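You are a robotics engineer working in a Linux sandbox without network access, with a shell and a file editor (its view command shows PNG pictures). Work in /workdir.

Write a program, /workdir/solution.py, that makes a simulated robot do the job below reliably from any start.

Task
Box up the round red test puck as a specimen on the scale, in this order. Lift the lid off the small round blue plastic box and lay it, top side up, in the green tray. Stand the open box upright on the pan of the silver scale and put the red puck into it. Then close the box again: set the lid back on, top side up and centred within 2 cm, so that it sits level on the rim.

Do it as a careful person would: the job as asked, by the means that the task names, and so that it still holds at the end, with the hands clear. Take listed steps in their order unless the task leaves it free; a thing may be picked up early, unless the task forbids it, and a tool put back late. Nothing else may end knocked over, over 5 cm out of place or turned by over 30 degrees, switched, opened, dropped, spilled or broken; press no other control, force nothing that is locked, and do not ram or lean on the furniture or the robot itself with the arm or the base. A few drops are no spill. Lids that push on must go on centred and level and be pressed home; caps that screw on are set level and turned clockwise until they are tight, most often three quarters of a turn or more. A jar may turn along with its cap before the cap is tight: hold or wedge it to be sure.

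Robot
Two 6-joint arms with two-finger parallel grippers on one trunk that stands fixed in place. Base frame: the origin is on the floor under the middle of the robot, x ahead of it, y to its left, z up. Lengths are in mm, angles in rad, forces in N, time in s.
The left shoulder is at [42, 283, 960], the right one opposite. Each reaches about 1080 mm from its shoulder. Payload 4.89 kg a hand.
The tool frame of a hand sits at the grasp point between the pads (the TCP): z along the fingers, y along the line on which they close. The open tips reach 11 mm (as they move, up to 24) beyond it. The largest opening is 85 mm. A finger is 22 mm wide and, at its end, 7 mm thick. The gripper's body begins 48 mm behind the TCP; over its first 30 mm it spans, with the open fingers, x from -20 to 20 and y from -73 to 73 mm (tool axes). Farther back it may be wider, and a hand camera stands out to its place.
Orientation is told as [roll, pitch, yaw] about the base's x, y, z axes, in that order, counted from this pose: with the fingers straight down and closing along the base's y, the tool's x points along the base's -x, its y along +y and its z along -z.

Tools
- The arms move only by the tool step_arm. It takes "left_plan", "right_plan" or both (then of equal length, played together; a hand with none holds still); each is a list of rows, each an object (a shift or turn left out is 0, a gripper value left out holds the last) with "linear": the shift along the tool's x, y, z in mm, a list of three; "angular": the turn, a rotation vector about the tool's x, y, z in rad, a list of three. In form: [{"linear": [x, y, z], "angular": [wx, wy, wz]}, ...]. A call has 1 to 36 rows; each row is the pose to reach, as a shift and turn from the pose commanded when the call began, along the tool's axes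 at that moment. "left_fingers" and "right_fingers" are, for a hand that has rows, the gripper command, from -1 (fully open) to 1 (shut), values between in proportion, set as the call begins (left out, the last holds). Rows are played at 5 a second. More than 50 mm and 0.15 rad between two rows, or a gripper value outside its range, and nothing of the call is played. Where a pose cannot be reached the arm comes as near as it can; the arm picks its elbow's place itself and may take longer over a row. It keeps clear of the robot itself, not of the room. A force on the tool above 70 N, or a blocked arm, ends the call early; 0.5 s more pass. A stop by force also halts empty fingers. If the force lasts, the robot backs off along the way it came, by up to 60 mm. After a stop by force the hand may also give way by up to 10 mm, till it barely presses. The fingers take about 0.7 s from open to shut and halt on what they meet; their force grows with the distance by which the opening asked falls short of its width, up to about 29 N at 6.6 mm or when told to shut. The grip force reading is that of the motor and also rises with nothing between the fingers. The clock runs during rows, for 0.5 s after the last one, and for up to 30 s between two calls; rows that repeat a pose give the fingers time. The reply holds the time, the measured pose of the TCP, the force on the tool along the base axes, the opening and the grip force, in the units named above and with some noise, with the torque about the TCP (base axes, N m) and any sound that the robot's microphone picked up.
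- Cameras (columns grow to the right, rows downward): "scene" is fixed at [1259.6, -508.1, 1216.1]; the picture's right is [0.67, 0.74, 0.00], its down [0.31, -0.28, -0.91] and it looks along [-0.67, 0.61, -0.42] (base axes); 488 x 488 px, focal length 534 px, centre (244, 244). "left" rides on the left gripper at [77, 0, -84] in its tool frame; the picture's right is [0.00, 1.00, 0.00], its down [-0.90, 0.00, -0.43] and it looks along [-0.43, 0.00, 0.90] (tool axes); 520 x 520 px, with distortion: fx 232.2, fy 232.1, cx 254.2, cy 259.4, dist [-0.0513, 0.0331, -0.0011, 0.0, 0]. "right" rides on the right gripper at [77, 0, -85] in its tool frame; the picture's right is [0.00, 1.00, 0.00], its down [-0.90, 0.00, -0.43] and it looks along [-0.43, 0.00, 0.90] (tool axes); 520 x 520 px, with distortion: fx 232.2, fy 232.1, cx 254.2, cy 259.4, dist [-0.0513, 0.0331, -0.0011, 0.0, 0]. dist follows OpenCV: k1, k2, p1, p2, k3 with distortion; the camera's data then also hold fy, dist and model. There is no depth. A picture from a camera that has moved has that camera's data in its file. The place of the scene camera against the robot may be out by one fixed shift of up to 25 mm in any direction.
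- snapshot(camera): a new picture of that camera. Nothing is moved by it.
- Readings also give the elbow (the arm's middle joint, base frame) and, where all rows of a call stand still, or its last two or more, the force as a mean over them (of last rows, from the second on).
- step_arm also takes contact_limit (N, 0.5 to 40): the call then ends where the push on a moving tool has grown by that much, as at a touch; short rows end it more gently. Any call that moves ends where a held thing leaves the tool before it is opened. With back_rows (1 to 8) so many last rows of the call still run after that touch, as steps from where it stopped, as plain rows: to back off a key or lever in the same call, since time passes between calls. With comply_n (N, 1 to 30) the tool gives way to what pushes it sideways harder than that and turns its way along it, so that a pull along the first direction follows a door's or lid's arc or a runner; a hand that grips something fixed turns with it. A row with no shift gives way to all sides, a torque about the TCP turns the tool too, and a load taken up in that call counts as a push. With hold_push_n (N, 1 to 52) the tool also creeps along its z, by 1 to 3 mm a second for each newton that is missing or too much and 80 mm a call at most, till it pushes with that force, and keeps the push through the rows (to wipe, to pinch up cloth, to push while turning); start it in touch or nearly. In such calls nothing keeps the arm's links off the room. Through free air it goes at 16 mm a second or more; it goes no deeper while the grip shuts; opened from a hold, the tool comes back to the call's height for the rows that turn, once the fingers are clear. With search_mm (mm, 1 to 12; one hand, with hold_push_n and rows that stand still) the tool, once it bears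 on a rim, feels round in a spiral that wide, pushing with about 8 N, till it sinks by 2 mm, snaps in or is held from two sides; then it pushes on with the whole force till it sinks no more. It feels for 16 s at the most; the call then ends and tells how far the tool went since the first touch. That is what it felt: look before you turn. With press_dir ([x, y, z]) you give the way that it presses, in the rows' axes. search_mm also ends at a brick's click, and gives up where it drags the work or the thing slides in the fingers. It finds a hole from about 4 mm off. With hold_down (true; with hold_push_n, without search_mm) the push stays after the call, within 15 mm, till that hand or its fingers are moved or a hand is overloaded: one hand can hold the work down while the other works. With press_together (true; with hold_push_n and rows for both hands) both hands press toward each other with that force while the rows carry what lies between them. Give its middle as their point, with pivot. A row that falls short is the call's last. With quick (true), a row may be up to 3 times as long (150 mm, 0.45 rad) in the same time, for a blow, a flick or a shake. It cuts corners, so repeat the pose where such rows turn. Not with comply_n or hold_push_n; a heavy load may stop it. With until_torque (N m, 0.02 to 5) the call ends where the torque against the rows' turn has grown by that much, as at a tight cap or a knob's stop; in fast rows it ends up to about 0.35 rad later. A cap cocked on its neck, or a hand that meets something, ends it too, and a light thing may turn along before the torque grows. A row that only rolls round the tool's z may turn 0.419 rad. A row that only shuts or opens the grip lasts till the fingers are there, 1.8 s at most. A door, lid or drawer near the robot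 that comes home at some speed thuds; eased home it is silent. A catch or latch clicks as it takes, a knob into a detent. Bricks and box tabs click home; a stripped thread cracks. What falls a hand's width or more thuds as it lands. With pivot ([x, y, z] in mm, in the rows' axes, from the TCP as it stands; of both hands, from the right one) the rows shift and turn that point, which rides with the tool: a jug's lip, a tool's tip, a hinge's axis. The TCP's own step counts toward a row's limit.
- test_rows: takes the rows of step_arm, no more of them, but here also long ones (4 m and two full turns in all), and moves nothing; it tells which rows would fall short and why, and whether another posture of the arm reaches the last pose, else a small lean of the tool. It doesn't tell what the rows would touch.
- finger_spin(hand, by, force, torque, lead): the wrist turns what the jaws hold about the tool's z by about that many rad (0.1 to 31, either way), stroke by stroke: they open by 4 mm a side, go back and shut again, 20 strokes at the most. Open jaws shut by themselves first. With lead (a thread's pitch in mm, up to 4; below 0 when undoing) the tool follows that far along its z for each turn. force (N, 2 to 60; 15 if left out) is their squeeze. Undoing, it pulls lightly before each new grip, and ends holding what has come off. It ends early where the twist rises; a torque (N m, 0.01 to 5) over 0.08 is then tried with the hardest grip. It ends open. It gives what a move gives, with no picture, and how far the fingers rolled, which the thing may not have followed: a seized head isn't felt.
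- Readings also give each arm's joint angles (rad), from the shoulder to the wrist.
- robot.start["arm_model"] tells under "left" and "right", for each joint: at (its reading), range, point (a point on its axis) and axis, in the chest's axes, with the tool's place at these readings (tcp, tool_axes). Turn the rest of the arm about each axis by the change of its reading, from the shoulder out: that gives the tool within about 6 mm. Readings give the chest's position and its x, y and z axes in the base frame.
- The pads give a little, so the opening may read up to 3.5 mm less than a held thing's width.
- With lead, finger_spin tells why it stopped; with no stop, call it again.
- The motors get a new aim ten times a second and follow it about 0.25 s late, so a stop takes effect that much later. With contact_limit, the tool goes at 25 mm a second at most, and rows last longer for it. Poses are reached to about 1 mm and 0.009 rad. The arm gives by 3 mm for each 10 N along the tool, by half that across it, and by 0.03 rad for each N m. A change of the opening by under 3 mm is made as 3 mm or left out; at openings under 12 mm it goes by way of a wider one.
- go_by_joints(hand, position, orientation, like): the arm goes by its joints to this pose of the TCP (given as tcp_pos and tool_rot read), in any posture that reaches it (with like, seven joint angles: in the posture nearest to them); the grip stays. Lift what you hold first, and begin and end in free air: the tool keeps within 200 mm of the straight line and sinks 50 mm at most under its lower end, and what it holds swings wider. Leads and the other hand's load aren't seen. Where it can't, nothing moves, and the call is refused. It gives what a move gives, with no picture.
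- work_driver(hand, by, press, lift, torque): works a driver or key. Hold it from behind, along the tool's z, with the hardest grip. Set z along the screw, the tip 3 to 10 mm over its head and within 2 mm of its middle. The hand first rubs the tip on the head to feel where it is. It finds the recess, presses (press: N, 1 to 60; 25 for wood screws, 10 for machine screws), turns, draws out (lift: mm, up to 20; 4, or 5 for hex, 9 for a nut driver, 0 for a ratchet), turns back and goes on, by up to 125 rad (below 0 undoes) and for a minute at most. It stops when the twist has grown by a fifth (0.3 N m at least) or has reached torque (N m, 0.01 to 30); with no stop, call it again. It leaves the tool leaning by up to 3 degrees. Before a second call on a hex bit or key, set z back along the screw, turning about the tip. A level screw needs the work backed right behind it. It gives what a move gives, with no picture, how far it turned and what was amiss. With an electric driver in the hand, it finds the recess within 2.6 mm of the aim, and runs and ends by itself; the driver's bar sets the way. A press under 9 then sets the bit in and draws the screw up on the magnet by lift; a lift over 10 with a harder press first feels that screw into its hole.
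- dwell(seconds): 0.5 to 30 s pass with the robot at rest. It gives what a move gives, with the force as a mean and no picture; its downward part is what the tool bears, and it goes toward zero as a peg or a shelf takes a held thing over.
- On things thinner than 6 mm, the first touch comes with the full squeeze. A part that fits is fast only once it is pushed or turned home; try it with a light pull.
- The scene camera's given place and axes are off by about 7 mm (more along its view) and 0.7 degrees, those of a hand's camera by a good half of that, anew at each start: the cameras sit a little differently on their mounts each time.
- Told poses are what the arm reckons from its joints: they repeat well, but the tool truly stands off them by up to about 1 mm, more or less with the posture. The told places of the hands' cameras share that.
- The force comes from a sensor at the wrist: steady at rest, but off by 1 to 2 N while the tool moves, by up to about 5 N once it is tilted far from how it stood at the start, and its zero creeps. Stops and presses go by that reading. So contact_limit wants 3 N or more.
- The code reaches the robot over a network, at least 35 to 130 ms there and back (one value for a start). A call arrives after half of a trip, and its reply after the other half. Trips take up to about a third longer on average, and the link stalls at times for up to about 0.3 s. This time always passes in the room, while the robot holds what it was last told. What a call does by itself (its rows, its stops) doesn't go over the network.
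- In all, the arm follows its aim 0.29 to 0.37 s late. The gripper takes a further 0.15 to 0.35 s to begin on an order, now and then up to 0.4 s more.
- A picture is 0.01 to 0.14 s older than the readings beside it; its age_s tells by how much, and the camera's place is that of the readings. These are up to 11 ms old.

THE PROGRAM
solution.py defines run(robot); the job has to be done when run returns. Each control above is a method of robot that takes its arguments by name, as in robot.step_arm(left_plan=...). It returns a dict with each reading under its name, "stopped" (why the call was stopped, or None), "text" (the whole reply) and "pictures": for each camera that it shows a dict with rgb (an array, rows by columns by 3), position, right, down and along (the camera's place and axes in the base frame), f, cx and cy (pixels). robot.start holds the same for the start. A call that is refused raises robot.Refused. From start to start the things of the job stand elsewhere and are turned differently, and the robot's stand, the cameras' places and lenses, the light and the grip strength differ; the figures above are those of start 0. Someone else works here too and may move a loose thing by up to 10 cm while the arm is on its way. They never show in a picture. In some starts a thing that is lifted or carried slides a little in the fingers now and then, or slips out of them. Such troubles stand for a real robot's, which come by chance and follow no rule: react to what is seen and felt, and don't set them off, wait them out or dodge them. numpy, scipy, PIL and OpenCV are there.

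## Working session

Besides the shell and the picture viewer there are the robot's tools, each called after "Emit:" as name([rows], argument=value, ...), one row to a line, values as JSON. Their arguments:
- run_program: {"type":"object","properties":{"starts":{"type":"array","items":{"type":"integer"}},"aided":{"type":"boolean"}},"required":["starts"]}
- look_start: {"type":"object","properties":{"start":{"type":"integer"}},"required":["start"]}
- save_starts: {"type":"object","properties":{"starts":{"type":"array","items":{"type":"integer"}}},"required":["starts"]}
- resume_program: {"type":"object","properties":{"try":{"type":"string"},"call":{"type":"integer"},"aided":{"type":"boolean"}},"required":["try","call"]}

Start 0 reads:
t: 0.0
left_tcp_pos: [617.6, 212.0, 1014.1]
left_tool_rot: [0.0, 0.0, 0.0]
left_wrist_force: [0.0, 0.0, 0.0]
left_moment: [0.0, 0.0, 0.0]
left_finger_gap: 85.1
left_grasp_force: 0.1
left_joint angles: [0.131, 0.251, 0.0, 1.62, 1.871, 1.571, 0.131]
left_elbow: [164.1, 399.1, 1372.1]
right_tcp_pos: [603.9, -252.1, 1074.4]
right_tool_rot: [0.0, 0.0, 0.0]
right_wrist_force: [0.0, 0.0, 0.0]
right_moment: [0.0, 0.0, 0.0]
right_finger_gap: 85.1
right_grasp_force: 0.1
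right_joint angles: [0.061, 0.157, 0.0, 1.578, 1.733, 1.571, 0.061]
right_elbow: [126.0, -408.9, 1380.0]
chest position: [0.1, -0.2, 960.0]
chest axes: [[1.0, 0.0, 0.0], [0.0, 1.0, 0.0], [0.0, 0.0, 1.0]]
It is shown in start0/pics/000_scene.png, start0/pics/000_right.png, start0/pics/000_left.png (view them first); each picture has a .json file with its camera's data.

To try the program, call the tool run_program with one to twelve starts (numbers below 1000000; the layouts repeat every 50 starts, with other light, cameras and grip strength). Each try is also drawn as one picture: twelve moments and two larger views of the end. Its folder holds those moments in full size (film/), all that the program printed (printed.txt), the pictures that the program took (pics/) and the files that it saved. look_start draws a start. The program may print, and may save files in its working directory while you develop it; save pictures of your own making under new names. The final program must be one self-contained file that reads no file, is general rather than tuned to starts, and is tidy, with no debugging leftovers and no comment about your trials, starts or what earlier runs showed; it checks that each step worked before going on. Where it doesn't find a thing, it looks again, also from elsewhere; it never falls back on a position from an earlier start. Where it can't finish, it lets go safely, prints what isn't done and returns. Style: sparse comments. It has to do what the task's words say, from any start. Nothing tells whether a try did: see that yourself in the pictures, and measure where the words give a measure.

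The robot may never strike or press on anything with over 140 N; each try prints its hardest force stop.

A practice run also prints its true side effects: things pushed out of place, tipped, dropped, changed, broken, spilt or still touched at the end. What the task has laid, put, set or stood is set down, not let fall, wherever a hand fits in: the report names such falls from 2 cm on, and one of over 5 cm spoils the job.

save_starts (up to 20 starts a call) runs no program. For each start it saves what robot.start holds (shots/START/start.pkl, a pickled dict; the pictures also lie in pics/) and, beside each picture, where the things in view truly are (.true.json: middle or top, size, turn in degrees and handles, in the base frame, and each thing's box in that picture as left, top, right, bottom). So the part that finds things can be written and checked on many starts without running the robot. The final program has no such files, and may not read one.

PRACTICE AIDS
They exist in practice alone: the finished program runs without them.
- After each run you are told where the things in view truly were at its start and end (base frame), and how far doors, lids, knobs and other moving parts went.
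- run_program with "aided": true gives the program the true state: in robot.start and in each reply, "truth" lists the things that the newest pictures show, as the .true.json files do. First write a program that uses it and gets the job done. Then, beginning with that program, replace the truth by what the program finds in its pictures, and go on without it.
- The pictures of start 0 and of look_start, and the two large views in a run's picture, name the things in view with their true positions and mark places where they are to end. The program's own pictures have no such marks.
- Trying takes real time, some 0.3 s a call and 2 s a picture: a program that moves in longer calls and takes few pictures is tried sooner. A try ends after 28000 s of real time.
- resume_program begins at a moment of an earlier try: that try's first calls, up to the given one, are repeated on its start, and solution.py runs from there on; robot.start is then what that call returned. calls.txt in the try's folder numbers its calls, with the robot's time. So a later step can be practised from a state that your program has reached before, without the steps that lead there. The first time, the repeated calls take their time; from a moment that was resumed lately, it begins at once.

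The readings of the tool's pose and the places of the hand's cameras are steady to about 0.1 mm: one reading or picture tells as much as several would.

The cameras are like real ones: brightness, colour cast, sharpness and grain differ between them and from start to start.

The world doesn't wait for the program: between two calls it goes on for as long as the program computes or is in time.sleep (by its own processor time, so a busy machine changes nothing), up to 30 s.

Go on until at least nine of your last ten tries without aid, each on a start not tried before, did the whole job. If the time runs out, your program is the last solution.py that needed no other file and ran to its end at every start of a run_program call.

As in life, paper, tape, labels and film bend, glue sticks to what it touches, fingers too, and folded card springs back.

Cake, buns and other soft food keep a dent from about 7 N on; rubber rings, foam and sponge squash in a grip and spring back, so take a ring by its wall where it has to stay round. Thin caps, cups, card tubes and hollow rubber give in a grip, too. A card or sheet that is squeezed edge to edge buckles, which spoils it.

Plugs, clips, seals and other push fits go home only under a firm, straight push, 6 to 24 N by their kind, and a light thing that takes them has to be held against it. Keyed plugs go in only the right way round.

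```bash
cd /workdir; ls -laR . | head -50; cat start0/pics/*.json; nproc; free -g; python3 -c "import cv2, numpy, scipy; print(cv2.__version__, numpy.__version__, scipy.__version__)"; pip list 2>/dev/null
```

```text
.:
total 16
drwxr-xr-x  4 agent agent 4096 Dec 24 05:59 .
drwxr-xr-x 22 root  root  4096 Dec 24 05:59 ..
drwxr-xr-x  2 agent agent 4096 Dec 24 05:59 pics
drwxr-xr-x  3 agent agent 4096 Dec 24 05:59 start0

./pics:
total 8
drwxr-xr-x 2 agent agent 4096 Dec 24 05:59 .
drwxr-xr-x 4 agent agent 4096 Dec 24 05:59 ..

./start0:
total 12
drwxr-xr-x 3 agent agent 4096 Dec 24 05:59 .
drwxr-xr-x 4 agent agent 4096 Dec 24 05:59 ..
drwxr-xr-x 2 agent agent 4096 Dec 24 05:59 pics

./start0/pics:
total 1168
drwxr-xr-x 2 agent agent   4096 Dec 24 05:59 .
drwxr-xr-x 3 agent agent   4096 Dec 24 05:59 ..
-rw-r--r-- 1 agent agent    266 Jan  1  1970 000_left.json
-rw-r--r-- 1 agent agent 407682 Jan  1  1970 000_left.png
-rw-r--r-- 1 agent agent    272 Jan  1  1970 000_right.json
-rw-r--r-- 1 agent agent 387846 Jan  1  1970 000_right.png
-rw-r--r-- 1 agent agent    197 Jan  1  1970 000_scene.json
-rw-r--r-- 1 agent agent 376780 Jan  1  1970 000_scene.png
{"position": [541.3, 212.3, 1098.2], "right": [0.0001, 1.0, -0.0001], "down": [0.903, -0.0, 0.4295], "along": [0.4295, -0.0001, -0.903], "f": 232.2, "cx": 254.2, "cy": 259.4, "fy": 232.1, "dist": [-0.0513, 0.0331, -0.0011, 0.0, 0], "model": "radial", "age_s": 0.019}{"position": [527.0, -252.5, 1159.2], "right": [0.0002, 1.0, -0.0001], "down": [0.9034, -0.0001, 0.4289], "along": [0.4289, -0.0002, -0.9034], "f": 232.2, "cx": 254.2, "cy": 259.4, "fy": 232.1, "dist": [-0.0513, 0.0331, -0.0011, 0.0, 0], "model": "radial", "age_s": 0.041}{"position": [1259.6, -508.1, 1216.1], "right": [0.6725, 0.7401, 0.0], "down": [0.3111, -0.2827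, -0.9073], "along": [-0.6715, 0.6102, -0.4204], "f": 534.4, "cx": 244.0, "cy": 244.0, "age_s": 0.102}2
               total        used        free      shared  buff/cache   available
Mem:               3           0           3           0           0           3
Swap:              0           0           0
4.12.0 2.3.5 1.16.1
```

View /workdir/start0/pics/000_scene.png

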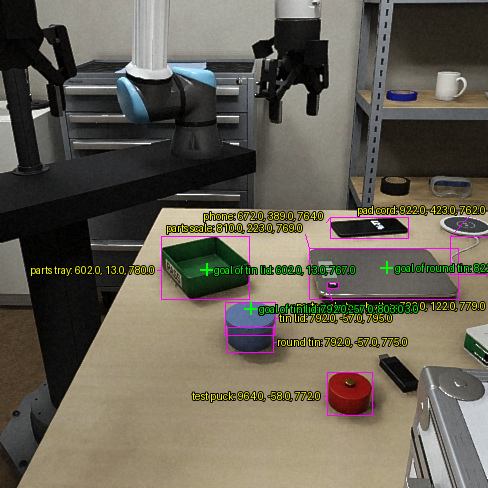

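View /workdir/start0/pics/000_right.png

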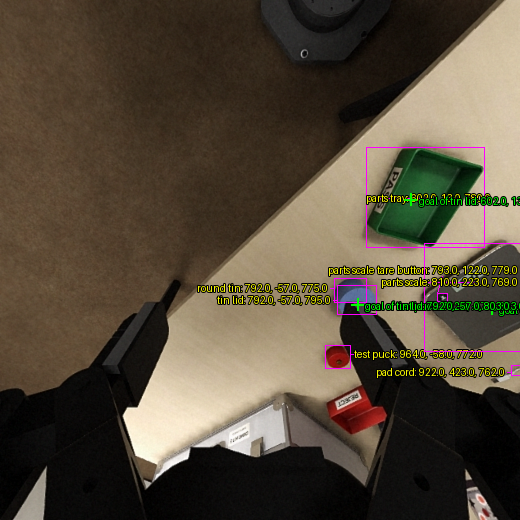

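View /workdir/start0/pics/000_left.png

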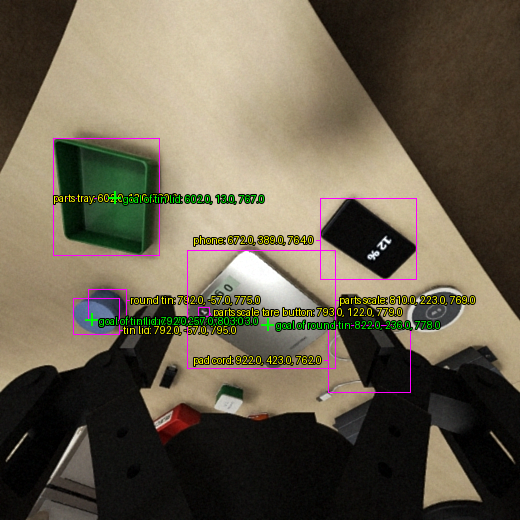

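Emit:
save_starts(starts=[0,1,2,3,4,5,6,7,8,9,10,11,12,13,14,15,16,17,18,19])

```text
shots/0: start.pkl, pics/000_scene.true.json, pics/000_right.true.json, pics/000_left.true.json
shots/1: start.pkl, pics/000_scene.true.json, pics/000_right.true.json, pics/000_left.true.json
shots/2: start.pkl, pics/000_scene.true.json, pics/000_right.true.json, pics/000_left.true.json
shots/3: start.pkl, pics/000_scene.true.json, pics/000_right.true.json, pics/000_left.true.json
shots/4: start.pkl, pics/000_scene.true.json, pics/000_right.true.json, pics/000_left.true.json
shots/5: start.pkl, pics/000_scene.true.json, pics/000_right.true.json, pics/000_left.true.json
shots/6: start.pkl, pics/000_scene.true.json, pics/000_right.true.json, pics/000_left.true.json
shots/7: start.pkl, pics/000_scene.true.json, pics/000_right.true.json, pics/000_left.true.json
shots/8: start.pkl, pics/000_scene.true.json, pics/000_right.true.json, pics/000_left.true.json
shots/9: start.pkl, pics/000_scene.true.json, pics/000_right.true.json, pics/000_left.true.json
shots/10: start.pkl, pics/000_scene.true.json, pics/000_right.true.json, pics/000_left.true.json
shots/11: start.pkl, pics/000_scene.true.json, pics/000_right.true.json, pics/000_left.true.json
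shots/12: start.pkl, pics/000_scene.true.json, pics/000_right.true.json, pics/000_left.true.json
shots/13: start.pkl, pics/000_scene.true.json, pics/000_right.true.json, pics/000_left.true.json
shots/14: start.pkl, pics/000_scene.true.json, pics/000_right.true.json, pics/000_left.true.json
shots/15: start.pkl, pics/000_scene.true.json, pics/000_right.true.json, pics/000_left.true.json
shots/16: start.pkl, pics/000_scene.true.json, pics/000_right.true.json, pics/000_left.true.json
shots/17: start.pkl, pics/000_scene.true.json, pics/000_right.true.json, pics/000_left.true.json
shots/18: start.pkl, pics/000_scene.true.json, pics/000_right.true.json, pics/000_left.true.json
shots/19: start.pkl, pics/000_scene.true.json, pics/000_right.true.json, pics/000_left.true.json
```

```bash
cd /workdir; ls -R shots/0; for c in scene right left; do cat shots/0/pics/000_$c.true.json; echo; done; python3 -c "
import pickle
d=pickle.load(open('shots/0/start.pkl','rb'))
for k,v in d.items():
    if k=='pictures':
        for c,p in v.items(): print(c,{a:(b if a!='rgb' else b.shape) for a,b in p.items()})
    else: print(k,repr(v))
"
```

```text
shots/0:
pics
start.pkl

shots/0/pics:
000_left.json
000_left.png
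000_left.true.json
000_right.json
000_right.png
000_right.true.json
000_scene.json
000_scene.png
000_scene.true.json
{"time_s": 0.0, "things": [{"name": "tin lid", "centre": [792.0, -57.0, 795.0], "size": [69.0, 69.0, 10.0], "yaw": -45.0, "tilt": 0, "foot_top_z": [790.0, 800.0], "box": [225, 302, 275, 335]}, {"name": "parts tray", "centre": [602.0, 13.0, 780.0], "size": [130.0, 110.0, 40.0], "yaw": -14.0, "tilt": 0, "foot_top_z": [760.0, 800.0], "box": [161, 236, 249, 299]}, {"name": "round tin", "centre": [792.0, -57.0, 775.0], "size": [64.0, 64.0, 30.0], "yaw": -45.0, "tilt": 0, "foot_top_z": [760.0, 790.0], "box": [227, 327, 273, 352]}, {"name": "parts scale pan", "top": [822.0, 236.0, 778.0], "size": [146.0, 140.0], "yaw": -42.0}, {"name": "test puck", "centre": [964.0, -58.0, 772.0], "size": [50.0, 50.0, 24.0], "yaw": -147.0, "tilt": 0, "foot_top_z": [760.0, 784.0], "box": [327, 372, 372, 415]}, {"name": "parts scale tare button", "centre": [793.0, 122.0, 779.0], "handles": [[793.0, 122.0, 781.0]], "moves": "slides", "axis": [0.0, 0.0, -1.0], "now": -0.0, "shut_open": [0.0, 2.0], "box": [327, 282, 338, 288]}, {"name": "parts scale", "centre": [810.0, 223.0, 769.0], "size": [170.0, 220.0, 18.0], "yaw": -42.0, "tilt": 0, "foot_top_z": [760.0, 778.0], "box": [309, 248, 458, 299]}, {"name": "phone", "centre": [672.0, 389.0, 764.0], "size": [72.0, 148.0, 8.0], "yaw": -33.0, "tilt": 0, "foot_top_z": [760.0, 768.0], "box": [330, 217, 408, 238]}, {"name": "pad cord", "centre": [922.0, 423.0, 762.0], "corners": [[988.0, 464.0, 762.0], [841.0, 502.0, 764.0], [869.0, 369.0, 762.0], [1030.0, 385.0, 764.0]], "top_z": 764.0, "box": [450, 236, 488, 274]}]}
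{"time_s": 0.0, "things": [{"name": "tin lid", "centre": [792.0, -57.0, 795.0], "size": [69.0, 69.0, 10.0], "yaw": -45.0, "tilt": 0, "foot_top_z": [790.0, 800.0], "box": [337, 285, 376, 314]}, {"name": "parts tray", "centre": [602.0, 13.0, 780.0], "size": [130.0, 110.0, 40.0], "yaw": -14.0, "tilt": 0, "foot_top_z": [760.0, 800.0], "box": [366, 147, 484, 247]}, {"name": "round tin", "centre": [792.0, -57.0, 775.0], "size": [64.0, 64.0, 30.0], "yaw": -45.0, "tilt": 0, "foot_top_z": [760.0, 790.0], "box": [334, 278, 366, 302]}, {"name": "parts scale pan", "top": [822.0, 236.0, 778.0], "size": [146.0, 140.0], "yaw": -42.0}, {"name": "test puck", "centre": [964.0, -58.0, 772.0], "size": [50.0, 50.0, 24.0], "yaw": -147.0, "tilt": 0, "foot_top_z": [760.0, 784.0], "box": [325, 345, 350, 368]}, {"name": "parts scale tare button", "centre": [793.0, 122.0, 779.0], "handles": [[793.0, 122.0, 781.0]], "moves": "slides", "axis": [0.0, 0.0, -1.0], "now": -0.0, "shut_open": [0.0, 2.0], "box": [437, 293, 447, 301]}, {"name": "parts scale", "centre": [810.0, 223.0, 769.0], "size": [170.0, 220.0, 18.0], "yaw": -42.0, "tilt": 0, "foot_top_z": [760.0, 778.0], "box": [424, 243, 525, 351]}, {"name": "phone", "centre": [672.0, 389.0, 764.0], "size": [72.0, 148.0, 8.0], "yaw": -33.0, "tilt": 0, "foot_top_z": [760.0, 768.0]}, {"name": "pad cord", "centre": [922.0, 423.0, 762.0], "corners": [[988.0, 464.0, 762.0], [841.0, 502.0, 764.0], [869.0, 369.0, 762.0], [1030.0, 385.0, 764.0]], "top_z": 764.0, "box": [511, 365, 526, 375]}]}
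{"time_s": 0.0, "things": [{"name": "tin lid", "centre": [792.0, -57.0, 795.0], "size": [69.0, 69.0, 10.0], "yaw": -45.0, "tilt": 0, "foot_top_z": [790.0, 800.0], "box": [73, 298, 119, 334]}, {"name": "parts tray", "centre": [602.0, 13.0, 780.0], "size": [130.0, 110.0, 40.0], "yaw": -14.0, "tilt": 0, "foot_top_z": [760.0, 800.0], "box": [53, 138, 159, 255]}, {"name": "round tin", "centre": [792.0, -57.0, 775.0], "size": [64.0, 64.0, 30.0], "yaw": -45.0, "tilt": 0, "foot_top_z": [760.0, 790.0], "box": [88, 289, 126, 320]}, {"name": "parts scale pan", "top": [822.0, 236.0, 778.0], "size": [146.0, 140.0], "yaw": -42.0}, {"name": "test puck", "centre": [964.0, -58.0, 772.0], "size": [50.0, 50.0, 24.0], "yaw": -147.0, "tilt": 0, "foot_top_z": [760.0, 784.0]}, {"name": "parts scale tare button", "centre": [793.0, 122.0, 779.0], "handles": [[793.0, 122.0, 781.0]], "moves": "slides", "axis": [0.0, 0.0, -1.0], "now": -0.0, "shut_open": [0.0, 2.0], "box": [198, 307, 209, 316]}, {"name": "parts scale", "centre": [810.0, 223.0, 769.0], "size": [170.0, 220.0, 18.0], "yaw": -42.0, "tilt": 0, "foot_top_z": [760.0, 778.0], "box": [187, 250, 335, 368]}, {"name": "phone", "centre": [672.0, 389.0, 764.0], "size": [72.0, 148.0, 8.0], "yaw": -33.0, "tilt": 0, "foot_top_z": [760.0, 768.0], "box": [320, 198, 416, 279]}, {"name": "pad cord", "centre": [922.0, 423.0, 762.0], "corners": [[988.0, 464.0, 762.0], [841.0, 502.0, 764.0], [869.0, 369.0, 762.0], [1030.0, 385.0, 764.0]], "top_z": 764.0, "box": [328, 325, 410, 392]}]}
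stopped None
text 't: 0.0\nleft_tcp_pos: [617.6, 212.0, 1014.1]\nleft_tool_rot: [0.0, 0.0, 0.0]\nleft_wrist_force: [0.0, 0.0, 0.0]\nleft_moment: [0.0, 0.0, 0.0]\nleft_finger_gap: 85.1\nleft_grasp_force: 0.1\nleft_joint angles: [0.131, 0.251, 0.0, 1.62, 1.871, 1.571, 0.131]\nleft_elbow: [164.1, 399.1, 1372.1]\nright_tcp_pos: [603.9, -252.1, 1074.4]\nright_tool_rot: [0.0, 0.0, 0.0]\nright_wrist_force: [0.0, 0.0, 0.0]\nright_moment: [0.0, 0.0, 0.0]\nright_finger_gap: 85.1\nright_grasp_force: 0.1\nright_joint angles: [0.061, 0.157, 0.0, 1.578, 1.733, 1.571, 0.061]\nright_elbow: [126.0, -408.9, 1380.0]\nchest position: [0.1, -0.2, 960.0]\nchest axes: [[1.0, 0.0, 0.0], [0.0, 1.0, 0.0], [0.0, 0.0, 1.0]]'
t 0.0
left_tcp_pos [617.6, 212.0, 1014.1]
left_tool_rot [0.0, 0.0, 0.0]
left_wrist_force [0.0, 0.0, 0.0]
left_moment [0.0, 0.0, 0.0]
left_finger_gap 85.1
left_grasp_force 0.1
left_joint angles [0.131, 0.251, 0.0, 1.62, 1.871, 1.571, 0.131]
left_elbow [164.1, 399.1, 1372.1]
right_tcp_pos [603.9, -252.1, 1074.4]
right_tool_rot [0.0, 0.0, 0.0]
right_wrist_force [0.0, 0.0, 0.0]
right_moment [0.0, 0.0, 0.0]
right_finger_gap 85.1
right_grasp_force 0.1
right_joint angles [0.061, 0.157, 0.0, 1.578, 1.733, 1.571, 0.061]
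right_elbow [126.0, -408.9, 1380.0]
chest position [0.1, -0.2, 960.0]
chest axes [[1.0, 0.0, 0.0], [0.0, 1.0, 0.0], [0.0, 0.0, 1.0]]
scene {'position': array([1259.6, -508.1, 1216.1]), 'right': array([0.6725, 0.7401, 0.    ]), 'down': array([ 0.3111, -0.2827, -0.9073]), 'along': array([-0.6715,  0.6102, -0.4204]), 'f': 534.4, 'cx': 244.0, 'cy': 244.0, 'age_s': 0.102, 'rgb': (488, 488, 3)}
right {'position': array([ 527. , -252.5, 1159.2]), 'right': array([ 2.e-04,  1.e+00, -1.e-04]), 'down': array([ 9.034e-01, -1.000e-04,  4.289e-01]), 'along': array([ 4.289e-01, -2.000e-04, -9.034e-01]), 'f': 232.2, 'cx': 254.2, 'cy': 259.4, 'fy': 232.1, 'dist': array([-0.0513,  0.0331, -0.0011,  0.    ,  0.    ]), 'model': 'radial', 'age_s': 0.041, 'rgb': (520, 520, 3)}
left {'position': array([ 541.3,  212.3, 1098.2]), 'right': array([ 1.e-04,  1.e+00, -1.e-04]), 'down': array([ 0.903 , -0.    ,  0.4295]), 'along': array([ 4.295e-01, -1.000e-04, -9.030e-01]), 'f': 232.2, 'cx': 254.2, 'cy': 259.4, 'fy': 232.1, 'dist': array([-0.0513,  0.0331, -0.0011,  0.    ,  0.    ]), 'model': 'radial', 'age_s': 0.019, 'rgb': (520, 520, 3)}
arm_model {'left': {'at': [0.13073, 0.2508, 0.0, 1.61949, 1.87099, 1.57115, 0.13073], 'range': [[-2.96706, 2.96706], [-1.65806, 1.95477], [0.0, 0.0], [0.03491, 2.86234], [-1.15192, 4.76475], [-2.96706, 2.96706], [-3.05433, 3.05433]], 'point': [[60.0, 420.0, 0.0], [42.0, 283.2, 0.0], [42.0, 283.2, 0.0], [163.6, 399.3, 411.7], [535.0, 350.5, 296.1], [518.4, 224.5, 296.1], [617.7, 211.5, 196.1]], 'axis': [[0.0, 0.0, -1.0], [0.1304, 0.9915, 0.0], [0.0, 0.0, 0.0], [0.1304, 0.9915, 0.0], [-0.1304, -0.9915, 0.0], [0.9915, -0.1304, 0.0007], [-0.0007, -0.0003, 1.0]], 'slides': [False, False, False, False, False, False, False], 'tcp': [617.8, 211.6, 54.1], 'tool_axes': [[-1.0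, 0.0001, -0.0007], [0.0001, 1.0, 0.0003], [0.0007, 0.0003, -1.0]]}, 'right': {'at': [0.06161, 0.15673, 0.0, 1.5769, 1.73346, 1.5708, 0.06161], 'range': [[-2.96706, 2.96706], [-1.65806, 1.95477], [0.0, 0.0], [0.03491, 2.86234], [-1.15192, 4.76475], [-2.96706, 2.96706], [-3.05433, 3.05433]], 'point': [[60.0, -420.0, 0.0], [51.5, -282.3, 0.0], [51.5, -282.3, 0.0], [125.8, -408.9, 419.8], [511.9, -385.1, 356.2], [504.0, -258.4, 356.2], [603.8, -252.2, 256.2]], 'axis': [[0.0, 0.0, 1.0], [-0.0615, 0.9981, 0.0], [0.0, 0.0, 0.0], [-0.0615, 0.9981, 0.0], [0.0615, -0.9981, 0.0], [-0.9981, -0.0615, 0.0002], [-0.0002, 0.0, -1.0]], 'slides': [False, False, False, False, False, False, False], 'tcp': [603.8, -252.2, 114.2], 'tool_axes': [[-1.0, 0.0, 0.0002], [0.0, 1.0, 0.0], [-0.0002, 0.0, -1.0]]}}
```

Emit:
save_starts(starts=[20,21,22,23,24,25,26,27,28,29,30,31,32,33,34,35,36,37,38,39])

```text
shots/20: start.pkl, pics/000_scene.true.json, pics/000_right.true.json, pics/000_left.true.json
shots/21: start.pkl, pics/000_scene.true.json, pics/000_right.true.json, pics/000_left.true.json
shots/22: start.pkl, pics/000_scene.true.json, pics/000_right.true.json, pics/000_left.true.json
shots/23: start.pkl, pics/000_scene.true.json, pics/000_right.true.json, pics/000_left.true.json
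shots/24: start.pkl, pics/000_scene.true.json, pics/000_right.true.json, pics/000_left.true.json
shots/25: start.pkl, pics/000_scene.true.json, pics/000_right.true.json, pics/000_left.true.json
shots/26: start.pkl, pics/000_scene.true.json, pics/000_right.true.json, pics/000_left.true.json
shots/27: start.pkl, pics/000_scene.true.json, pics/000_right.true.json, pics/000_left.true.json
shots/28: start.pkl, pics/000_scene.true.json, pics/000_right.true.json, pics/000_left.true.json
shots/29: start.pkl, pics/000_scene.true.json, pics/000_right.true.json, pics/000_left.true.json
shots/30: start.pkl, pics/000_scene.true.json, pics/000_right.true.json, pics/000_left.true.json
shots/31: start.pkl, pics/000_scene.true.json, pics/000_right.true.json, pics/000_left.true.json
shots/32: start.pkl, pics/000_scene.true.json, pics/000_right.true.json, pics/000_left.true.json
shots/33: start.pkl, pics/000_scene.true.json, pics/000_right.true.json, pics/000_left.true.json
shots/34: start.pkl, pics/000_scene.true.json, pics/000_right.true.json, pics/000_left.true.json
shots/35: start.pkl, pics/000_scene.true.json, pics/000_right.true.json, pics/000_left.true.json
shots/36: start.pkl, pics/000_scene.true.json, pics/000_right.true.json, pics/000_left.true.json
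shots/37: start.pkl, pics/000_scene.true.json, pics/000_right.true.json, pics/000_left.true.json
shots/38: start.pkl, pics/000_scene.true.json, pics/000_right.true.json, pics/000_left.true.json
shots/39: start.pkl, pics/000_scene.true.json, pics/000_right.true.json, pics/000_left.true.json
```

```bash
cd /workdir; cat > tab.py <<'E'
import json,pickle,glob,os,numpy as np
def truth(s):
    T={}
    for c in ('scene','right','left'):
        for t in json.load(open(f'shots/{s}/pics/000_{c}.true.json'))['things']:
            T.setdefault(t['name'],t)
    return T
if __name__=='__main__':
  for s in sorted(int(x) for x in os.listdir('shots')):
    T=truth(s); d=pickle.load(open(f'shots/{s}/start.pkl','rb'))
    print(s,'L',d['left_tcp_pos'],d['left_tool_rot'],'R',d['right_tcp_pos'],d['right_tool_rot'],'cam',d['pictures']['scene']['position'], d['chest position'])
    for n in ('tin lid','round tin','test puck','parts tray','parts scale','parts scale pan'):
        t=T.get(n)
        print('    ',n, t and (t.get('centre') or t.get('top'),t['size'],t['yaw'],t.get('foot_top_z')))
    print('    ',[n for n in T if n not in ('tin lid','round tin','test puck','parts tray','parts scale','parts scale pan')])
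E
python3 tab.py | head -170
```

```text
0 L [617.6, 212.0, 1014.1] [0.0, 0.0, 0.0] R [603.9, -252.1, 1074.4] [0.0, 0.0, 0.0] cam [1259.6 -508.1 1216.1] [0.1, -0.2, 960.0]
     tin lid ([792.0, -57.0, 795.0], [69.0, 69.0, 10.0], -45.0, [790.0, 800.0])
     round tin ([792.0, -57.0, 775.0], [64.0, 64.0, 30.0], -45.0, [760.0, 790.0])
     test puck ([964.0, -58.0, 772.0], [50.0, 50.0, 24.0], -147.0, [760.0, 784.0])
     parts tray ([602.0, 13.0, 780.0], [130.0, 110.0, 40.0], -14.0, [760.0, 800.0])
     parts scale ([810.0, 223.0, 769.0], [170.0, 220.0, 18.0], -42.0, [760.0, 778.0])
     parts scale pan ([822.0, 236.0, 778.0], [146.0, 140.0], -42.0, None)
     ['parts scale tare button', 'phone', 'pad cord']
1 L [572.0, 274.9, 1095.8] [0.0, 0.0, 0.0] R [509.9, -233.4, 1023.5] [0.0, 0.0, 0.0] cam [1225.8  619.8 1117.7] [0.1, 0.1, 960.0]
     tin lid ([686.0, -92.0, 795.0], [69.0, 69.0, 10.0], -45.0, [790.0, 800.0])
     round tin ([686.0, -92.0, 775.0], [64.0, 64.0, 30.0], -45.0, [760.0, 790.0])
     test puck ([795.0, -161.0, 772.0], [50.0, 50.0, 24.0], -172.0, [760.0, 784.0])
     parts tray ([379.0, 143.0, 780.0], [130.0, 110.0, 40.0], 124.0, [760.0, 800.0])
     parts scale ([704.0, 187.0, 769.0], [170.0, 220.0, 18.0], -42.0, [760.0, 778.0])
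     parts scale pan ([716.0, 201.0, 778.0], [146.0, 140.0], -42.0, None)
     ['phone', 'brass insert', 'parts scale tare button', 'charging pad', 'pad cord']
2 L [530.2, 181.8, 1094.3] [0.0, 0.0, 0.0] R [546.8, -284.8, 1043.2] [0.0, 0.0, 0.0] cam [1011.9  679.3 1056.6] [-0.2, -0.0, 960.0]
     tin lid ([721.0, -127.0, 795.0], [69.0, 69.0, 10.0], -45.0, [790.0, 800.0])
     round tin ([721.0, -127.0, 775.0], [64.0, 64.0, 30.0], -45.0, [760.0, 790.0])
     test puck ([624.0, -165.0, 772.0], [50.0, 50.0, 24.0], 45.0, [760.0, 784.0])
     parts tray ([482.0, -46.0, 780.0], [130.0, 110.0, 40.0], 2.0, [760.0, 800.0])
     parts scale ([739.0, 152.0, 769.0], [170.0, 220.0, 18.0], -42.0, [760.0, 778.0])
     parts scale pan ([751.0, 165.0, 778.0], [146.0, 140.0], -42.0, None)
     ['brass insert', 'phone', 'parts scale tare button']
3 L [546.8, 123.4, 1008.3] [0.0, 0.0, 0.0] R [610.0, -342.7, 1067.0] [-0.005, 0.0, 0.004] cam [1277.5  544.1 1189.2] [0.1, -0.0, 960.0]
     tin lid ([686.0, -92.0, 795.0], [69.0, 69.0, 10.0], -45.0, [790.0, 800.0])
     round tin ([686.0, -92.0, 775.0], [64.0, 64.0, 30.0], -45.0, [760.0, 790.0])
     test puck ([905.0, -300.0, 772.0], [50.0, 50.0, 24.0], -74.0, [760.0, 784.0])
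     parts tray ([499.0, -10.0, 780.0], [130.0, 110.0, 40.0], -98.0, [760.0, 800.0])
     parts scale ([703.0, 188.0, 769.0], [170.0, 220.0, 18.0], -42.0, [760.0, 778.0])
     parts scale pan ([716.0, 201.0, 778.0], [146.0, 140.0], -42.0, None)
     ['parts scale tare button', 'phone', 'brass insert', 'usb meter', 'usb charger', 'green charger prongs']
4 L [535.3, 166.6, 1006.6] [0.0, 0.0, 0.002] R [535.7, -302.0, 1016.0] [0.0, 0.0, 0.0] cam [1029.1 -771.9 1272.3] [0.1, -0.0, 959.9]
     tin lid ([792.0, -56.0, 795.0], [69.0, 69.0, 10.0], -45.0, [790.0, 800.0])
     round tin ([792.0, -56.0, 775.0], [64.0, 64.0, 30.0], -45.0, [760.0, 790.0])
     test puck ([885.0, -380.0, 772.0], [50.0, 50.0, 24.0], 168.0, [760.0, 784.0])
     parts tray ([611.0, 33.0, 780.0], [130.0, 110.0, 40.0], 169.0, [760.0, 800.0])
     parts scale ([810.0, 223.0, 769.0], [170.0, 220.0, 18.0], -42.0, [760.0, 778.0])
     parts scale pan ([822.0, 236.0, 778.0], [146.0, 140.0], -42.0, None)
     ['parts scale tare button', 'phone', 'brass insert']
5 L [535.7, 168.3, 1034.5] [0.0, -0.002, 0.002] R [576.2, -274.5, 1015.1] [0.0, 0.0, 0.0] cam [1266.3  766.2 1514.1] [-0.1, -0.0, 960.0]
     tin lid ([757.0, -92.0, 795.0], [69.0, 69.0, 10.0], -45.0, [790.0, 800.0])
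     round tin ([757.0, -92.0, 775.0], [64.0, 64.0, 30.0], -45.0, [760.0, 790.0])
     test puck ([590.0, -140.0, 772.0], [50.0, 50.0, 24.0], 102.0, [760.0, 784.0])
     parts tray ([526.0, 18.0, 780.0], [130.0, 110.0, 40.0], -90.0, [760.0, 800.0])
     parts scale ([774.0, 187.0, 769.0], [170.0, 220.0, 18.0], -42.0, [760.0, 778.0])
     parts scale pan ([786.0, 201.0, 778.0], [146.0, 140.0], -42.0, None)
     ['brass insert', 'phone', 'parts scale tare button']
6 L [549.7, 109.1, 1108.8] [0.0, 0.0, 0.002] R [564.8, -375.2, 1044.9] [0.0, 0.0, 0.0] cam [1153.7 -701.9 1280.8] [0.1, -0.1, 959.9]
     tin lid ([721.0, -127.0, 795.0], [69.0, 69.0, 10.0], -45.0, [790.0, 800.0])
     round tin ([721.0, -127.0, 775.0], [64.0, 64.0, 30.0], -45.0, [760.0, 790.0])
     test puck ([856.0, -319.0, 772.0], [50.0, 50.0, 24.0], 52.0, [760.0, 784.0])
     parts tray ([397.0, -3.0, 780.0], [130.0, 110.0, 40.0], 110.0, [760.0, 800.0])
     parts scale ([739.0, 152.0, 769.0], [170.0, 220.0, 18.0], -42.0, [760.0, 778.0])
     parts scale pan ([751.0, 166.0, 778.0], [146.0, 140.0], -42.0, None)
     ['parts scale tare button', 'brass insert', 'phone']
7 L [642.6, 240.2, 1072.9] [0.0, 0.0, 0.0] R [587.5, -300.9, 1064.6] [-0.001, 0.0, 0.002] cam [1011.5  688.  1193.1] [-0.0, 0.1, 960.0]
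     tin lid ([757.0, -92.0, 795.0], [69.0, 69.0, 10.0], -45.0, [790.0, 800.0])
     round tin ([757.0, -92.0, 775.0], [64.0, 64.0, 30.0], -45.0, [760.0, 790.0])
     test puck ([852.0, -347.0, 772.0], [50.0, 50.0, 24.0], -102.0, [760.0, 784.0])
     parts tray ([581.0, -62.0, 780.0], [130.0, 110.0, 40.0], -65.0, [760.0, 800.0])
     parts scale ([774.0, 188.0, 769.0], [170.0, 220.0, 18.0], -42.0, [760.0, 778.0])
     parts scale pan ([786.0, 201.0, 778.0], [146.0, 140.0], -42.0, None)
     ['phone', 'parts scale tare button', 'brass insert', 'pad cord', 'charging pad']
8 L [552.5, 96.7, 1021.6] [0.0, -0.002, 0.002] R [616.8, -432.4, 1058.5] [0.002, -0.002, 0.002] cam [  69.3 -595.8 1116. ] [0.1, -0.1, 960.2]
     tin lid ([686.0, -92.0, 795.0], [69.0, 69.0, 10.0], -45.0, [790.0, 800.0])
     round tin ([686.0, -92.0, 775.0], [64.0, 64.0, 30.0], -45.0, [760.0, 790.0])
     test puck ([810.0, -378.0, 772.0], [50.0, 50.0, 24.0], 13.0, [760.0, 784.0])
     parts tray ([560.0, -167.0, 780.0], [130.0, 110.0, 40.0], -132.0, [760.0, 800.0])
     parts scale ([703.0, 188.0, 769.0], [170.0, 220.0, 18.0], -42.0, [760.0, 778.0])
     parts scale pan ([716.0, 201.0, 778.0], [146.0, 140.0], -42.0, None)
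     ['parts scale tare button', 'brass insert', 'phone', 'usb meter']
9 L [539.3, 154.5, 1003.8] [0.002, 0.0, 0.001] R [613.9, -352.5, 1007.6] [0.0, 0.002, 0.001] cam [1299.9 -538.9 1429.8] [0.1, 0.0, 960.1]
     tin lid ([721.0, -127.0, 795.0], [69.0, 69.0, 10.0], -45.0, [790.0, 800.0])
     round tin ([721.0, -127.0, 775.0], [64.0, 64.0, 30.0], -45.0, [760.0, 790.0])
     test puck ([930.0, -421.0, 772.0], [50.0, 50.0, 24.0], 127.0, [760.0, 784.0])
     parts tray ([540.0, 37.0, 780.0], [130.0, 110.0, 40.0], 142.0, [760.0, 800.0])
     parts scale ([739.0, 152.0, 769.0], [170.0, 220.0, 18.0], -42.0, [760.0, 778.0])
     parts scale pan ([751.0, 165.0, 778.0], [146.0, 140.0], -42.0, None)
     ['phone', 'parts scale tare button', 'brass insert', 'charging pad', 'pad cord']
10 L [706.4, 287.9, 1029.4] [0.0, 0.0, 0.0] R [597.0, -191.3, 1087.7] [0.0, 0.0, 0.0] cam [1082.   687.5 1112.2] [-0.0, 0.1, 959.9]
     tin lid ([792.0, -57.0, 795.0], [69.0, 69.0, 10.0], -45.0, [790.0, 800.0])
     round tin ([792.0, -57.0, 775.0], [64.0, 64.0, 30.0], -45.0, [760.0, 790.0])
     test puck ([873.0, 46.0, 772.0], [50.0, 50.0, 24.0], 88.0, [760.0, 784.0])
     parts tray ([647.0, -88.0, 780.0], [130.0, 110.0, 40.0], -61.0, [760.0, 800.0])
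     parts scale ([810.0, 223.0, 769.0], [170.0, 220.0, 18.0], -42.0, [760.0, 778.0])
     parts scale pan ([822.0, 236.0, 778.0], [146.0, 140.0], -42.0, None)
     ['phone', 'parts scale tare button', 'pad cord', 'charging pad', 'brass insert', 'usb charger', 'usb plug']
11 L [534.2, 168.8, 1002.2] [0.0, 0.0, 0.0] R [540.8, -321.6, 1032.5] [0.0, 0.002, 0.0] cam [ 807.8  599.1 1401.3] [-0.1, -0.0, 960.1]
     tin lid ([757.0, -92.0, 795.0], [69.0, 69.0, 10.0], -45.0, [790.0, 800.0])
     round tin ([757.0, -92.0, 775.0], [64.0, 64.0, 30.0], -45.0, [760.0, 790.0])
     test puck ([1008.0, -195.0, 772.0], [50.0, 50.0, 24.0], -64.0, [760.0, 784.0])
     parts tray ([594.0, -24.0, 780.0], [130.0, 110.0, 40.0], 67.0, [760.0, 800.0])
     parts scale ([774.0, 188.0, 769.0], [170.0, 220.0, 18.0], -42.0, [760.0, 778.0])
     parts scale pan ([786.0, 201.0, 778.0], [146.0, 140.0], -42.0, None)
     ['phone', 'parts scale tare button']
12 L [623.4, 162.0, 1040.3] [0.0, -0.002, 0.0] R [614.0, -247.0, 1069.7] [0.0, 0.0, 0.0] cam [ 935.4  710.2 1154.6] [-0.1, -0.0, 960.0]
     tin lid ([757.0, -92.0, 795.0], [69.0, 69.0, 10.0], -45.0, [790.0, 800.0])
     round tin ([757.0, -92.0, 775.0], [64.0, 64.0, 30.0], -45.0, [760.0, 790.0])
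     test puck ([910.0, -190.0, 772.0], [50.0, 50.0, 24.0], -16.0, [760.0, 784.0])
     parts tray ([561.0, -98.0, 780.0], [130.0, 110.0, 40.0], 15.0, [760.0, 800.0])
     parts scale ([774.0, 187.0, 769.0], [170.0, 220.0, 18.0], -42.0, [760.0, 778.0])
     parts scale pan ([786.0, 201.0, 778.0], [146.0, 140.0], -42.0, None)
     ['parts scale tare button', 'phone', 'brass insert', 'pad cord']
13 L [636.5, 468.6, 1067.3] [-0.001, 0.0, 0.0] R [621.3, -133.2, 1006.7] [0.0, 0.0, 0.0] cam [1099.2  760.7 1180.8] [-0.1, 0.0, 960.1]
     tin lid ([757.0, -21.0, 795.0], [69.0, 69.0, 10.0], -45.0, [790.0, 800.0])
     round tin ([757.0, -21.0, 775.0], [64.0, 64.0, 30.0], -45.0, [760.0, 790.0])
     test puck ([861.0, 113.0, 772.0], [50.0, 50.0, 24.0], 62.0, [760.0, 784.0])
     parts tray ([497.0, 210.0, 780.0], [130.0, 110.0, 40.0], -45.0, [760.0, 800.0])
     parts scale ([774.0, 258.0, 769.0], [170.0, 220.0, 18.0], -42.0, [760.0, 778.0])
     parts scale pan ([786.0, 271.0, 778.0], [146.0, 140.0], -42.0, None)
     ['phone', 'charging pad', 'parts scale tare button', 'pad cord', 'brass insert', 'usb meter']
14 L [542.4, 140.3, 1010.2] [0.0, 0.0, 0.0] R [553.6, -252.6, 1104.2] [-0.002, -0.004, 0.002] cam [1648.6  -64.6 1491.8] [-0.0, 0.1, 960.1]
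     tin lid ([721.0, -127.0, 795.0], [69.0, 69.0, 10.0], -45.0, [790.0, 800.0])
     round tin ([721.0, -127.0, 775.0], [64.0, 64.0, 30.0], -45.0, [760.0, 790.0])
     test puck ([751.0, -250.0, 772.0], [50.0, 50.0, 24.0], -16.0, [760.0, 784.0])
     parts tray ([491.0, 57.0, 780.0], [130.0, 110.0, 40.0], -86.0, [760.0, 800.0])
     parts scale ([739.0, 152.0, 769.0], [170.0, 220.0, 18.0], -42.0, [760.0, 778.0])
     parts scale pan ([751.0, 165.0, 778.0], [146.0, 140.0], -42.0, None)
     ['parts scale tare button', 'phone', 'brass insert', 'pad cord']
15 L [552.2, 274.4, 1006.0] [0.0, 0.0, 0.002] R [644.7, -216.3, 1028.1] [0.0, 0.0, 0.0] cam [-148.8  905.3 1402.6] [0.0, 0.0, 960.0]
     tin lid ([792.0, -57.0, 795.0], [69.0, 69.0, 10.0], -45.0, [790.0, 800.0])
     round tin ([792.0, -57.0, 775.0], [64.0, 64.0, 30.0], -45.0, [760.0, 790.0])
     test puck ([663.0, -31.0, 772.0], [50.0, 50.0, 24.0], -153.0, [760.0, 784.0])
     parts tray ([449.0, 121.0, 780.0], [130.0, 110.0, 40.0], 132.0, [760.0, 800.0])
     parts scale ([810.0, 223.0, 769.0], [170.0, 220.0, 18.0], -42.0, [760.0, 778.0])
     parts scale pan ([822.0, 236.0, 778.0], [146.0, 140.0], -42.0, None)
     ['phone', 'brass insert', 'parts scale tare button', 'charging pad']
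16 L [514.0, 224.3, 1012.3] [0.0, 0.0, 0.002] R [654.9, -264.9, 1092.8] [0.0, 0.0, 0.0] cam [1640.5  215.8 1707.8] [-0.0, 0.0, 959.9]
     tin lid ([757.0, -92.0, 795.0], [69.0, 69.0, 10.0], -45.0, [790.0, 800.0])
     round tin ([757.0, -92.0, 775.0], [64.0, 64.0, 30.0], -45.0, [760.0, 790.0])
     test puck ([1030.0, -145.0, 772.0], [50.0, 50.0, 24.0], -31.0, [760.0, 784.0])
     parts tray ([463.0, 25.0, 780.0], [130.0, 110.0, 40.0], 3.0, [760.0, 800.0])
     parts scale ([774.0, 188.0, 769.0], [170.0, 220.0, 18.0], -42.0, [760.0, 778.0])
     parts scale pan ([786.0, 201.0, 778.0], [146.0, 140.0], -42.0, None)
     ['phone', 'parts scale tare button']
17 L [540.1, 150.5, 1063.3] [0.0, 0.0, 0.0] R [509.7, -232.6, 1105.8] [0.0, 0.0, 0.0] cam [1065.9  550.7 1449.6] [0.1, -0.0, 960.0]
     tin lid ([720.0, -150.0, 795.0], [69.0, 69.0, 10.0], -90.0, [790.0, 800.0])
     round tin ([720.0, -150.0, 775.0], [64.0, 64.0, 30.0], -90.0, [760.0, 790.0])
     test puck ([615.0, -233.0, 772.0], [50.0, 50.0, 24.0], 31.0, [760.0, 784.0])
     parts tray ([601.0, 224.0, 780.0], [130.0, 110.0, 40.0], -104.0, [760.0, 800.0])
     parts scale None
     parts scale pan ([948.0, 36.0, 778.0], [146.0, 140.0], -87.0, None)
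     ['brass insert']
18 L [527.9, 189.5, 1015.3] [0.0, -0.002, 0.0] R [484.0, -282.4, 1104.0] [0.0, 0.0, 0.0] cam [ 267.2 -716.4 1226.2] [0.2, -0.1, 960.0]
     tin lid ([721.0, -57.0, 795.0], [69.0, 69.0, 10.0], -45.0, [790.0, 800.0])
     round tin ([721.0, -57.0, 775.0], [64.0, 64.0, 30.0], -45.0, [760.0, 790.0])
     test puck ([854.0, -355.0, 772.0], [50.0, 50.0, 24.0], 2.0, [760.0, 784.0])
     parts tray ([537.0, 73.0, 780.0], [130.0, 110.0, 40.0], -150.0, [760.0, 800.0])
     parts scale ([739.0, 223.0, 769.0], [170.0, 220.0, 18.0], -42.0, [760.0, 778.0])
     parts scale pan ([751.0, 236.0, 778.0], [146.0, 140.0], -42.0, None)
     ['parts scale tare button', 'phone']
19 L [589.9, 228.3, 1049.6] [0.0, 0.0, 0.0] R [560.4, -361.4, 1029.1] [0.002, -0.002, 0.0] cam [1071.5  466.3 1349.1] [0.0, 0.0, 960.0]
     tin lid ([686.0, -92.0, 795.0], [69.0, 69.0, 10.0], -45.0, [790.0, 800.0])
     round tin ([686.0, -92.0, 775.0], [64.0, 64.0, 30.0], -45.0, [760.0, 790.0])
     test puck ([789.0, -238.0, 772.0], [50.0, 50.0, 24.0], -172.0, [760.0, 784.0])
     parts tray ([557.0, -34.0, 780.0], [130.0, 110.0, 40.0], 110.0, [760.0, 800.0])
     parts scale ([703.0, 188.0, 769.0], [170.0, 220.0, 18.0], -42.0, [760.0, 778.0])
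     parts scale pan ([716.0, 201.0, 778.0], [146.0, 140.0], -42.0, None)
     ['phone', 'parts scale tare button', 'brass insert', 'pad cord', 'charging pad']
20 L [691.9, 414.7, 1051.2] [0.0, 0.0, 0.0] R [539.2, -153.7, 1039.8] [0.0, 0.0, 0.0] cam [1398.1    5.2 1341.6] [0.2, -0.2, 960.0]
     tin lid ([792.0, -57.0, 795.0], [69.0, 69.0, 10.0], -45.0, [790.0, 800.0])
     round tin ([792.0, -57.0, 775.0], [64.0, 64.0, 30.0], -45.0, [760.0, 790.0])
     test puck ([900.0, -80.0, 772.0], [50.0, 50.0, 24.0], -104.0, [760.0, 784.0])
     parts tray ([547.0, 127.0, 780.0], [130.0, 110.0, 40.0], 18.0, [760.0, 800.0])
     parts scale ([810.0, 223.0, 769.0], [170.0, 220.0, 18.0], -42.0, [760.0, 778.0])
     parts scale pan ([822.0, 236.0, 778.0], [146.0, 140.0], -42.0, None)
     ['phone', 'charging pad', 'pad cord', 'parts scale tare button']
21 L [572.8, 160.0, 1081.3] [0.0, 0.0, 0.002] R [502.4, -249.0, 1062.6] [0.0, 0.0, 0.0] cam [ 939.1 -751.5 1073.2] [0.2, 0.1, 960.0]
     tin lid ([792.0, -57.0, 795.0], [69.0, 69.0, 10.0], -45.0, [790.0, 800.0])Traceback (most recent call last):
  File "/workdir/tab.py", line 14, in <module>
    print('    ',n, t and (t.get('centre') or t.get('top'),t['size'],t['yaw'],t.get('foot_top_z')))
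    ~~~~~^^^^^^^^^^^^^^^^^^^^^^^^^^^^^^^^^^^^^^^^^^^^^^^^^^^^^^^^^^^^^^^^^^^^^^^^^^^^^^^^^^^^^^^^^^
BrokenPipeError: [Errno 32] Broken pipe
```

```bash
cd /workdir; cat > tab2.py <<'E'
from tab import *
for s in sorted(int(x) for x in os.listdir('shots')):
    T=truth(s); d=pickle.load(open(f'shots/{s}/start.pkl','rb'))
    g=lambda n:(T.get(n) and [int(v) for v in (T[n].get('centre') or T[n].get('top'))]+[int(T[n]['yaw'])])
    print(s,'tin',g('round tin'),'puck',g('test puck'),'tray',g('parts tray'),'pan',g('parts scale pan'), [T[n]['size'] for n in ('tin lid','round tin','test puck','parts tray','parts scale pan') if n in T]==[[69,69,10],[64,64,30],[50,50,24],[130,110,40],[146,140]])
E
python3 tab2.py | tail -21
cat > mont.py <<'E'
import sys,pickle,numpy as np,cv2
def mont(ims,cols,sz):
    ims=[cv2.resize(i,(sz,sz),interpolation=cv2.INTER_AREA) for i in ims]
    while len(ims)%cols: ims.append(np.zeros_like(ims[0]))
    return np.vstack([np.hstack(ims[i:i+cols]) for i in range(0,len(ims),cols)])
if __name__=='__main__':
    cam=sys.argv[1]; a,b=int(sys.argv[2]),int(sys.argv[3])
    ims=[]
    for s in range(a,b):
        im=pickle.load(open(f'shots/{s}/start.pkl','rb'))['pictures'][cam]['rgb'][:,:,::-1].copy()
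        cv2.putText(im,str(s),(5,25),0,0.9,(0,255,255),2); ims.append(im)
    cv2.imwrite(f'/tmp/m_{cam}.png',mont(ims,5,380))
E
python3 mont.py scene 0 20; python3 mont.py left 0 20
```

```text
19 tin [686, -92, 775, -45] puck [789, -238, 772, -172] tray [557, -34, 780, 110] pan [716, 201, 778, -42] True
20 tin [792, -57, 775, -45] puck [900, -80, 772, -104] tray [547, 127, 780, 18] pan [822, 236, 778, -42] True
21 tin [792, -57, 775, -45] puck [787, -271, 772, 68] tray [592, -2, 780, 93] pan [822, 236, 778, -42] True
22 tin [721, -56, 775, -45] puck [1020, -57, 772, 17] tray [441, 9, 780, -129] pan [751, 236, 778, -42] True
23 tin [792, -57, 775, -45] puck [837, -300, 772, 36] tray [450, 115, 780, 93] pan [822, 236, 778, -42] True
24 tin [686, -92, 775, -45] puck [712, -224, 772, 87] tray [389, 37, 780, -10] pan [716, 201, 778, -42] True
25 tin [757, -92, 775, -45] puck [985, -186, 772, 172] tray [436, 57, 780, -150] pan [786, 201, 778, -42] True
26 tin [757, -92, 775, -45] puck [1003, -353, 772, 62] tray [461, 93, 780, 169] pan [786, 201, 778, -42] True
27 tin [686, -92, 775, -45] puck [731, -222, 772, 148] tray [427, -65, 780, -57] pan [716, 201, 778, -42] True
28 tin [757, -92, 775, -45] puck [764, -317, 772, 21] tray [591, -144, 780, 103] pan [786, 201, 778, -42] True
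29 tin [686, -92, 775, -45] puck [905, -384, 772, 40] tray [450, 48, 780, -165] pan [716, 201, 778, -42] True
30 tin [757, -92, 775, -45] puck [985, -144, 772, -97] tray [563, -1, 780, 133] pan [786, 201, 778, -42] True
31 tin [721, -56, 775, -45] puck [873, -52, 772, -60] tray [505, 28, 780, -63] pan [751, 236, 778, -42] True
32 tin [757, -21, 775, -45] puck [859, -49, 772, 37] tray [597, 1, 780, -66] pan [786, 271, 778, -42] True
33 tin [757, -92, 775, -45] puck [695, -304, 772, 11] tray [637, 17, 780, -159] pan [786, 201, 778, -42] True
34 tin [757, -92, 775, -45] puck [798, -390, 772, -68] tray [434, 48, 780, 98] pan [786, 201, 778, -42] True
35 tin [757, -92, 775, -45] puck [868, -336, 772, 141] tray [525, 124, 780, 24] pan [786, 201, 778, -42] True
36 tin [757, -92, 775, -45] puck [726, -273, 772, 75] tray [431, 26, 780, -8] pan [786, 201, 778, -42] True
37 tin [757, -92, 775, -45] puck [898, -232, 772, -72] tray [604, -31, 780, 107] pan [786, 201, 778, -42] True
38 tin [792, -57, 775, -45] puck [820, -233, 772, -74] tray [508, 117, 780, 64] pan [822, 236, 778, -42] True
39 tin [721, -57, 775, -45] puck [933, -327, 772, -33] tray [511, 117, 780, 6] pan [751, 236, 778, -42] True
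```

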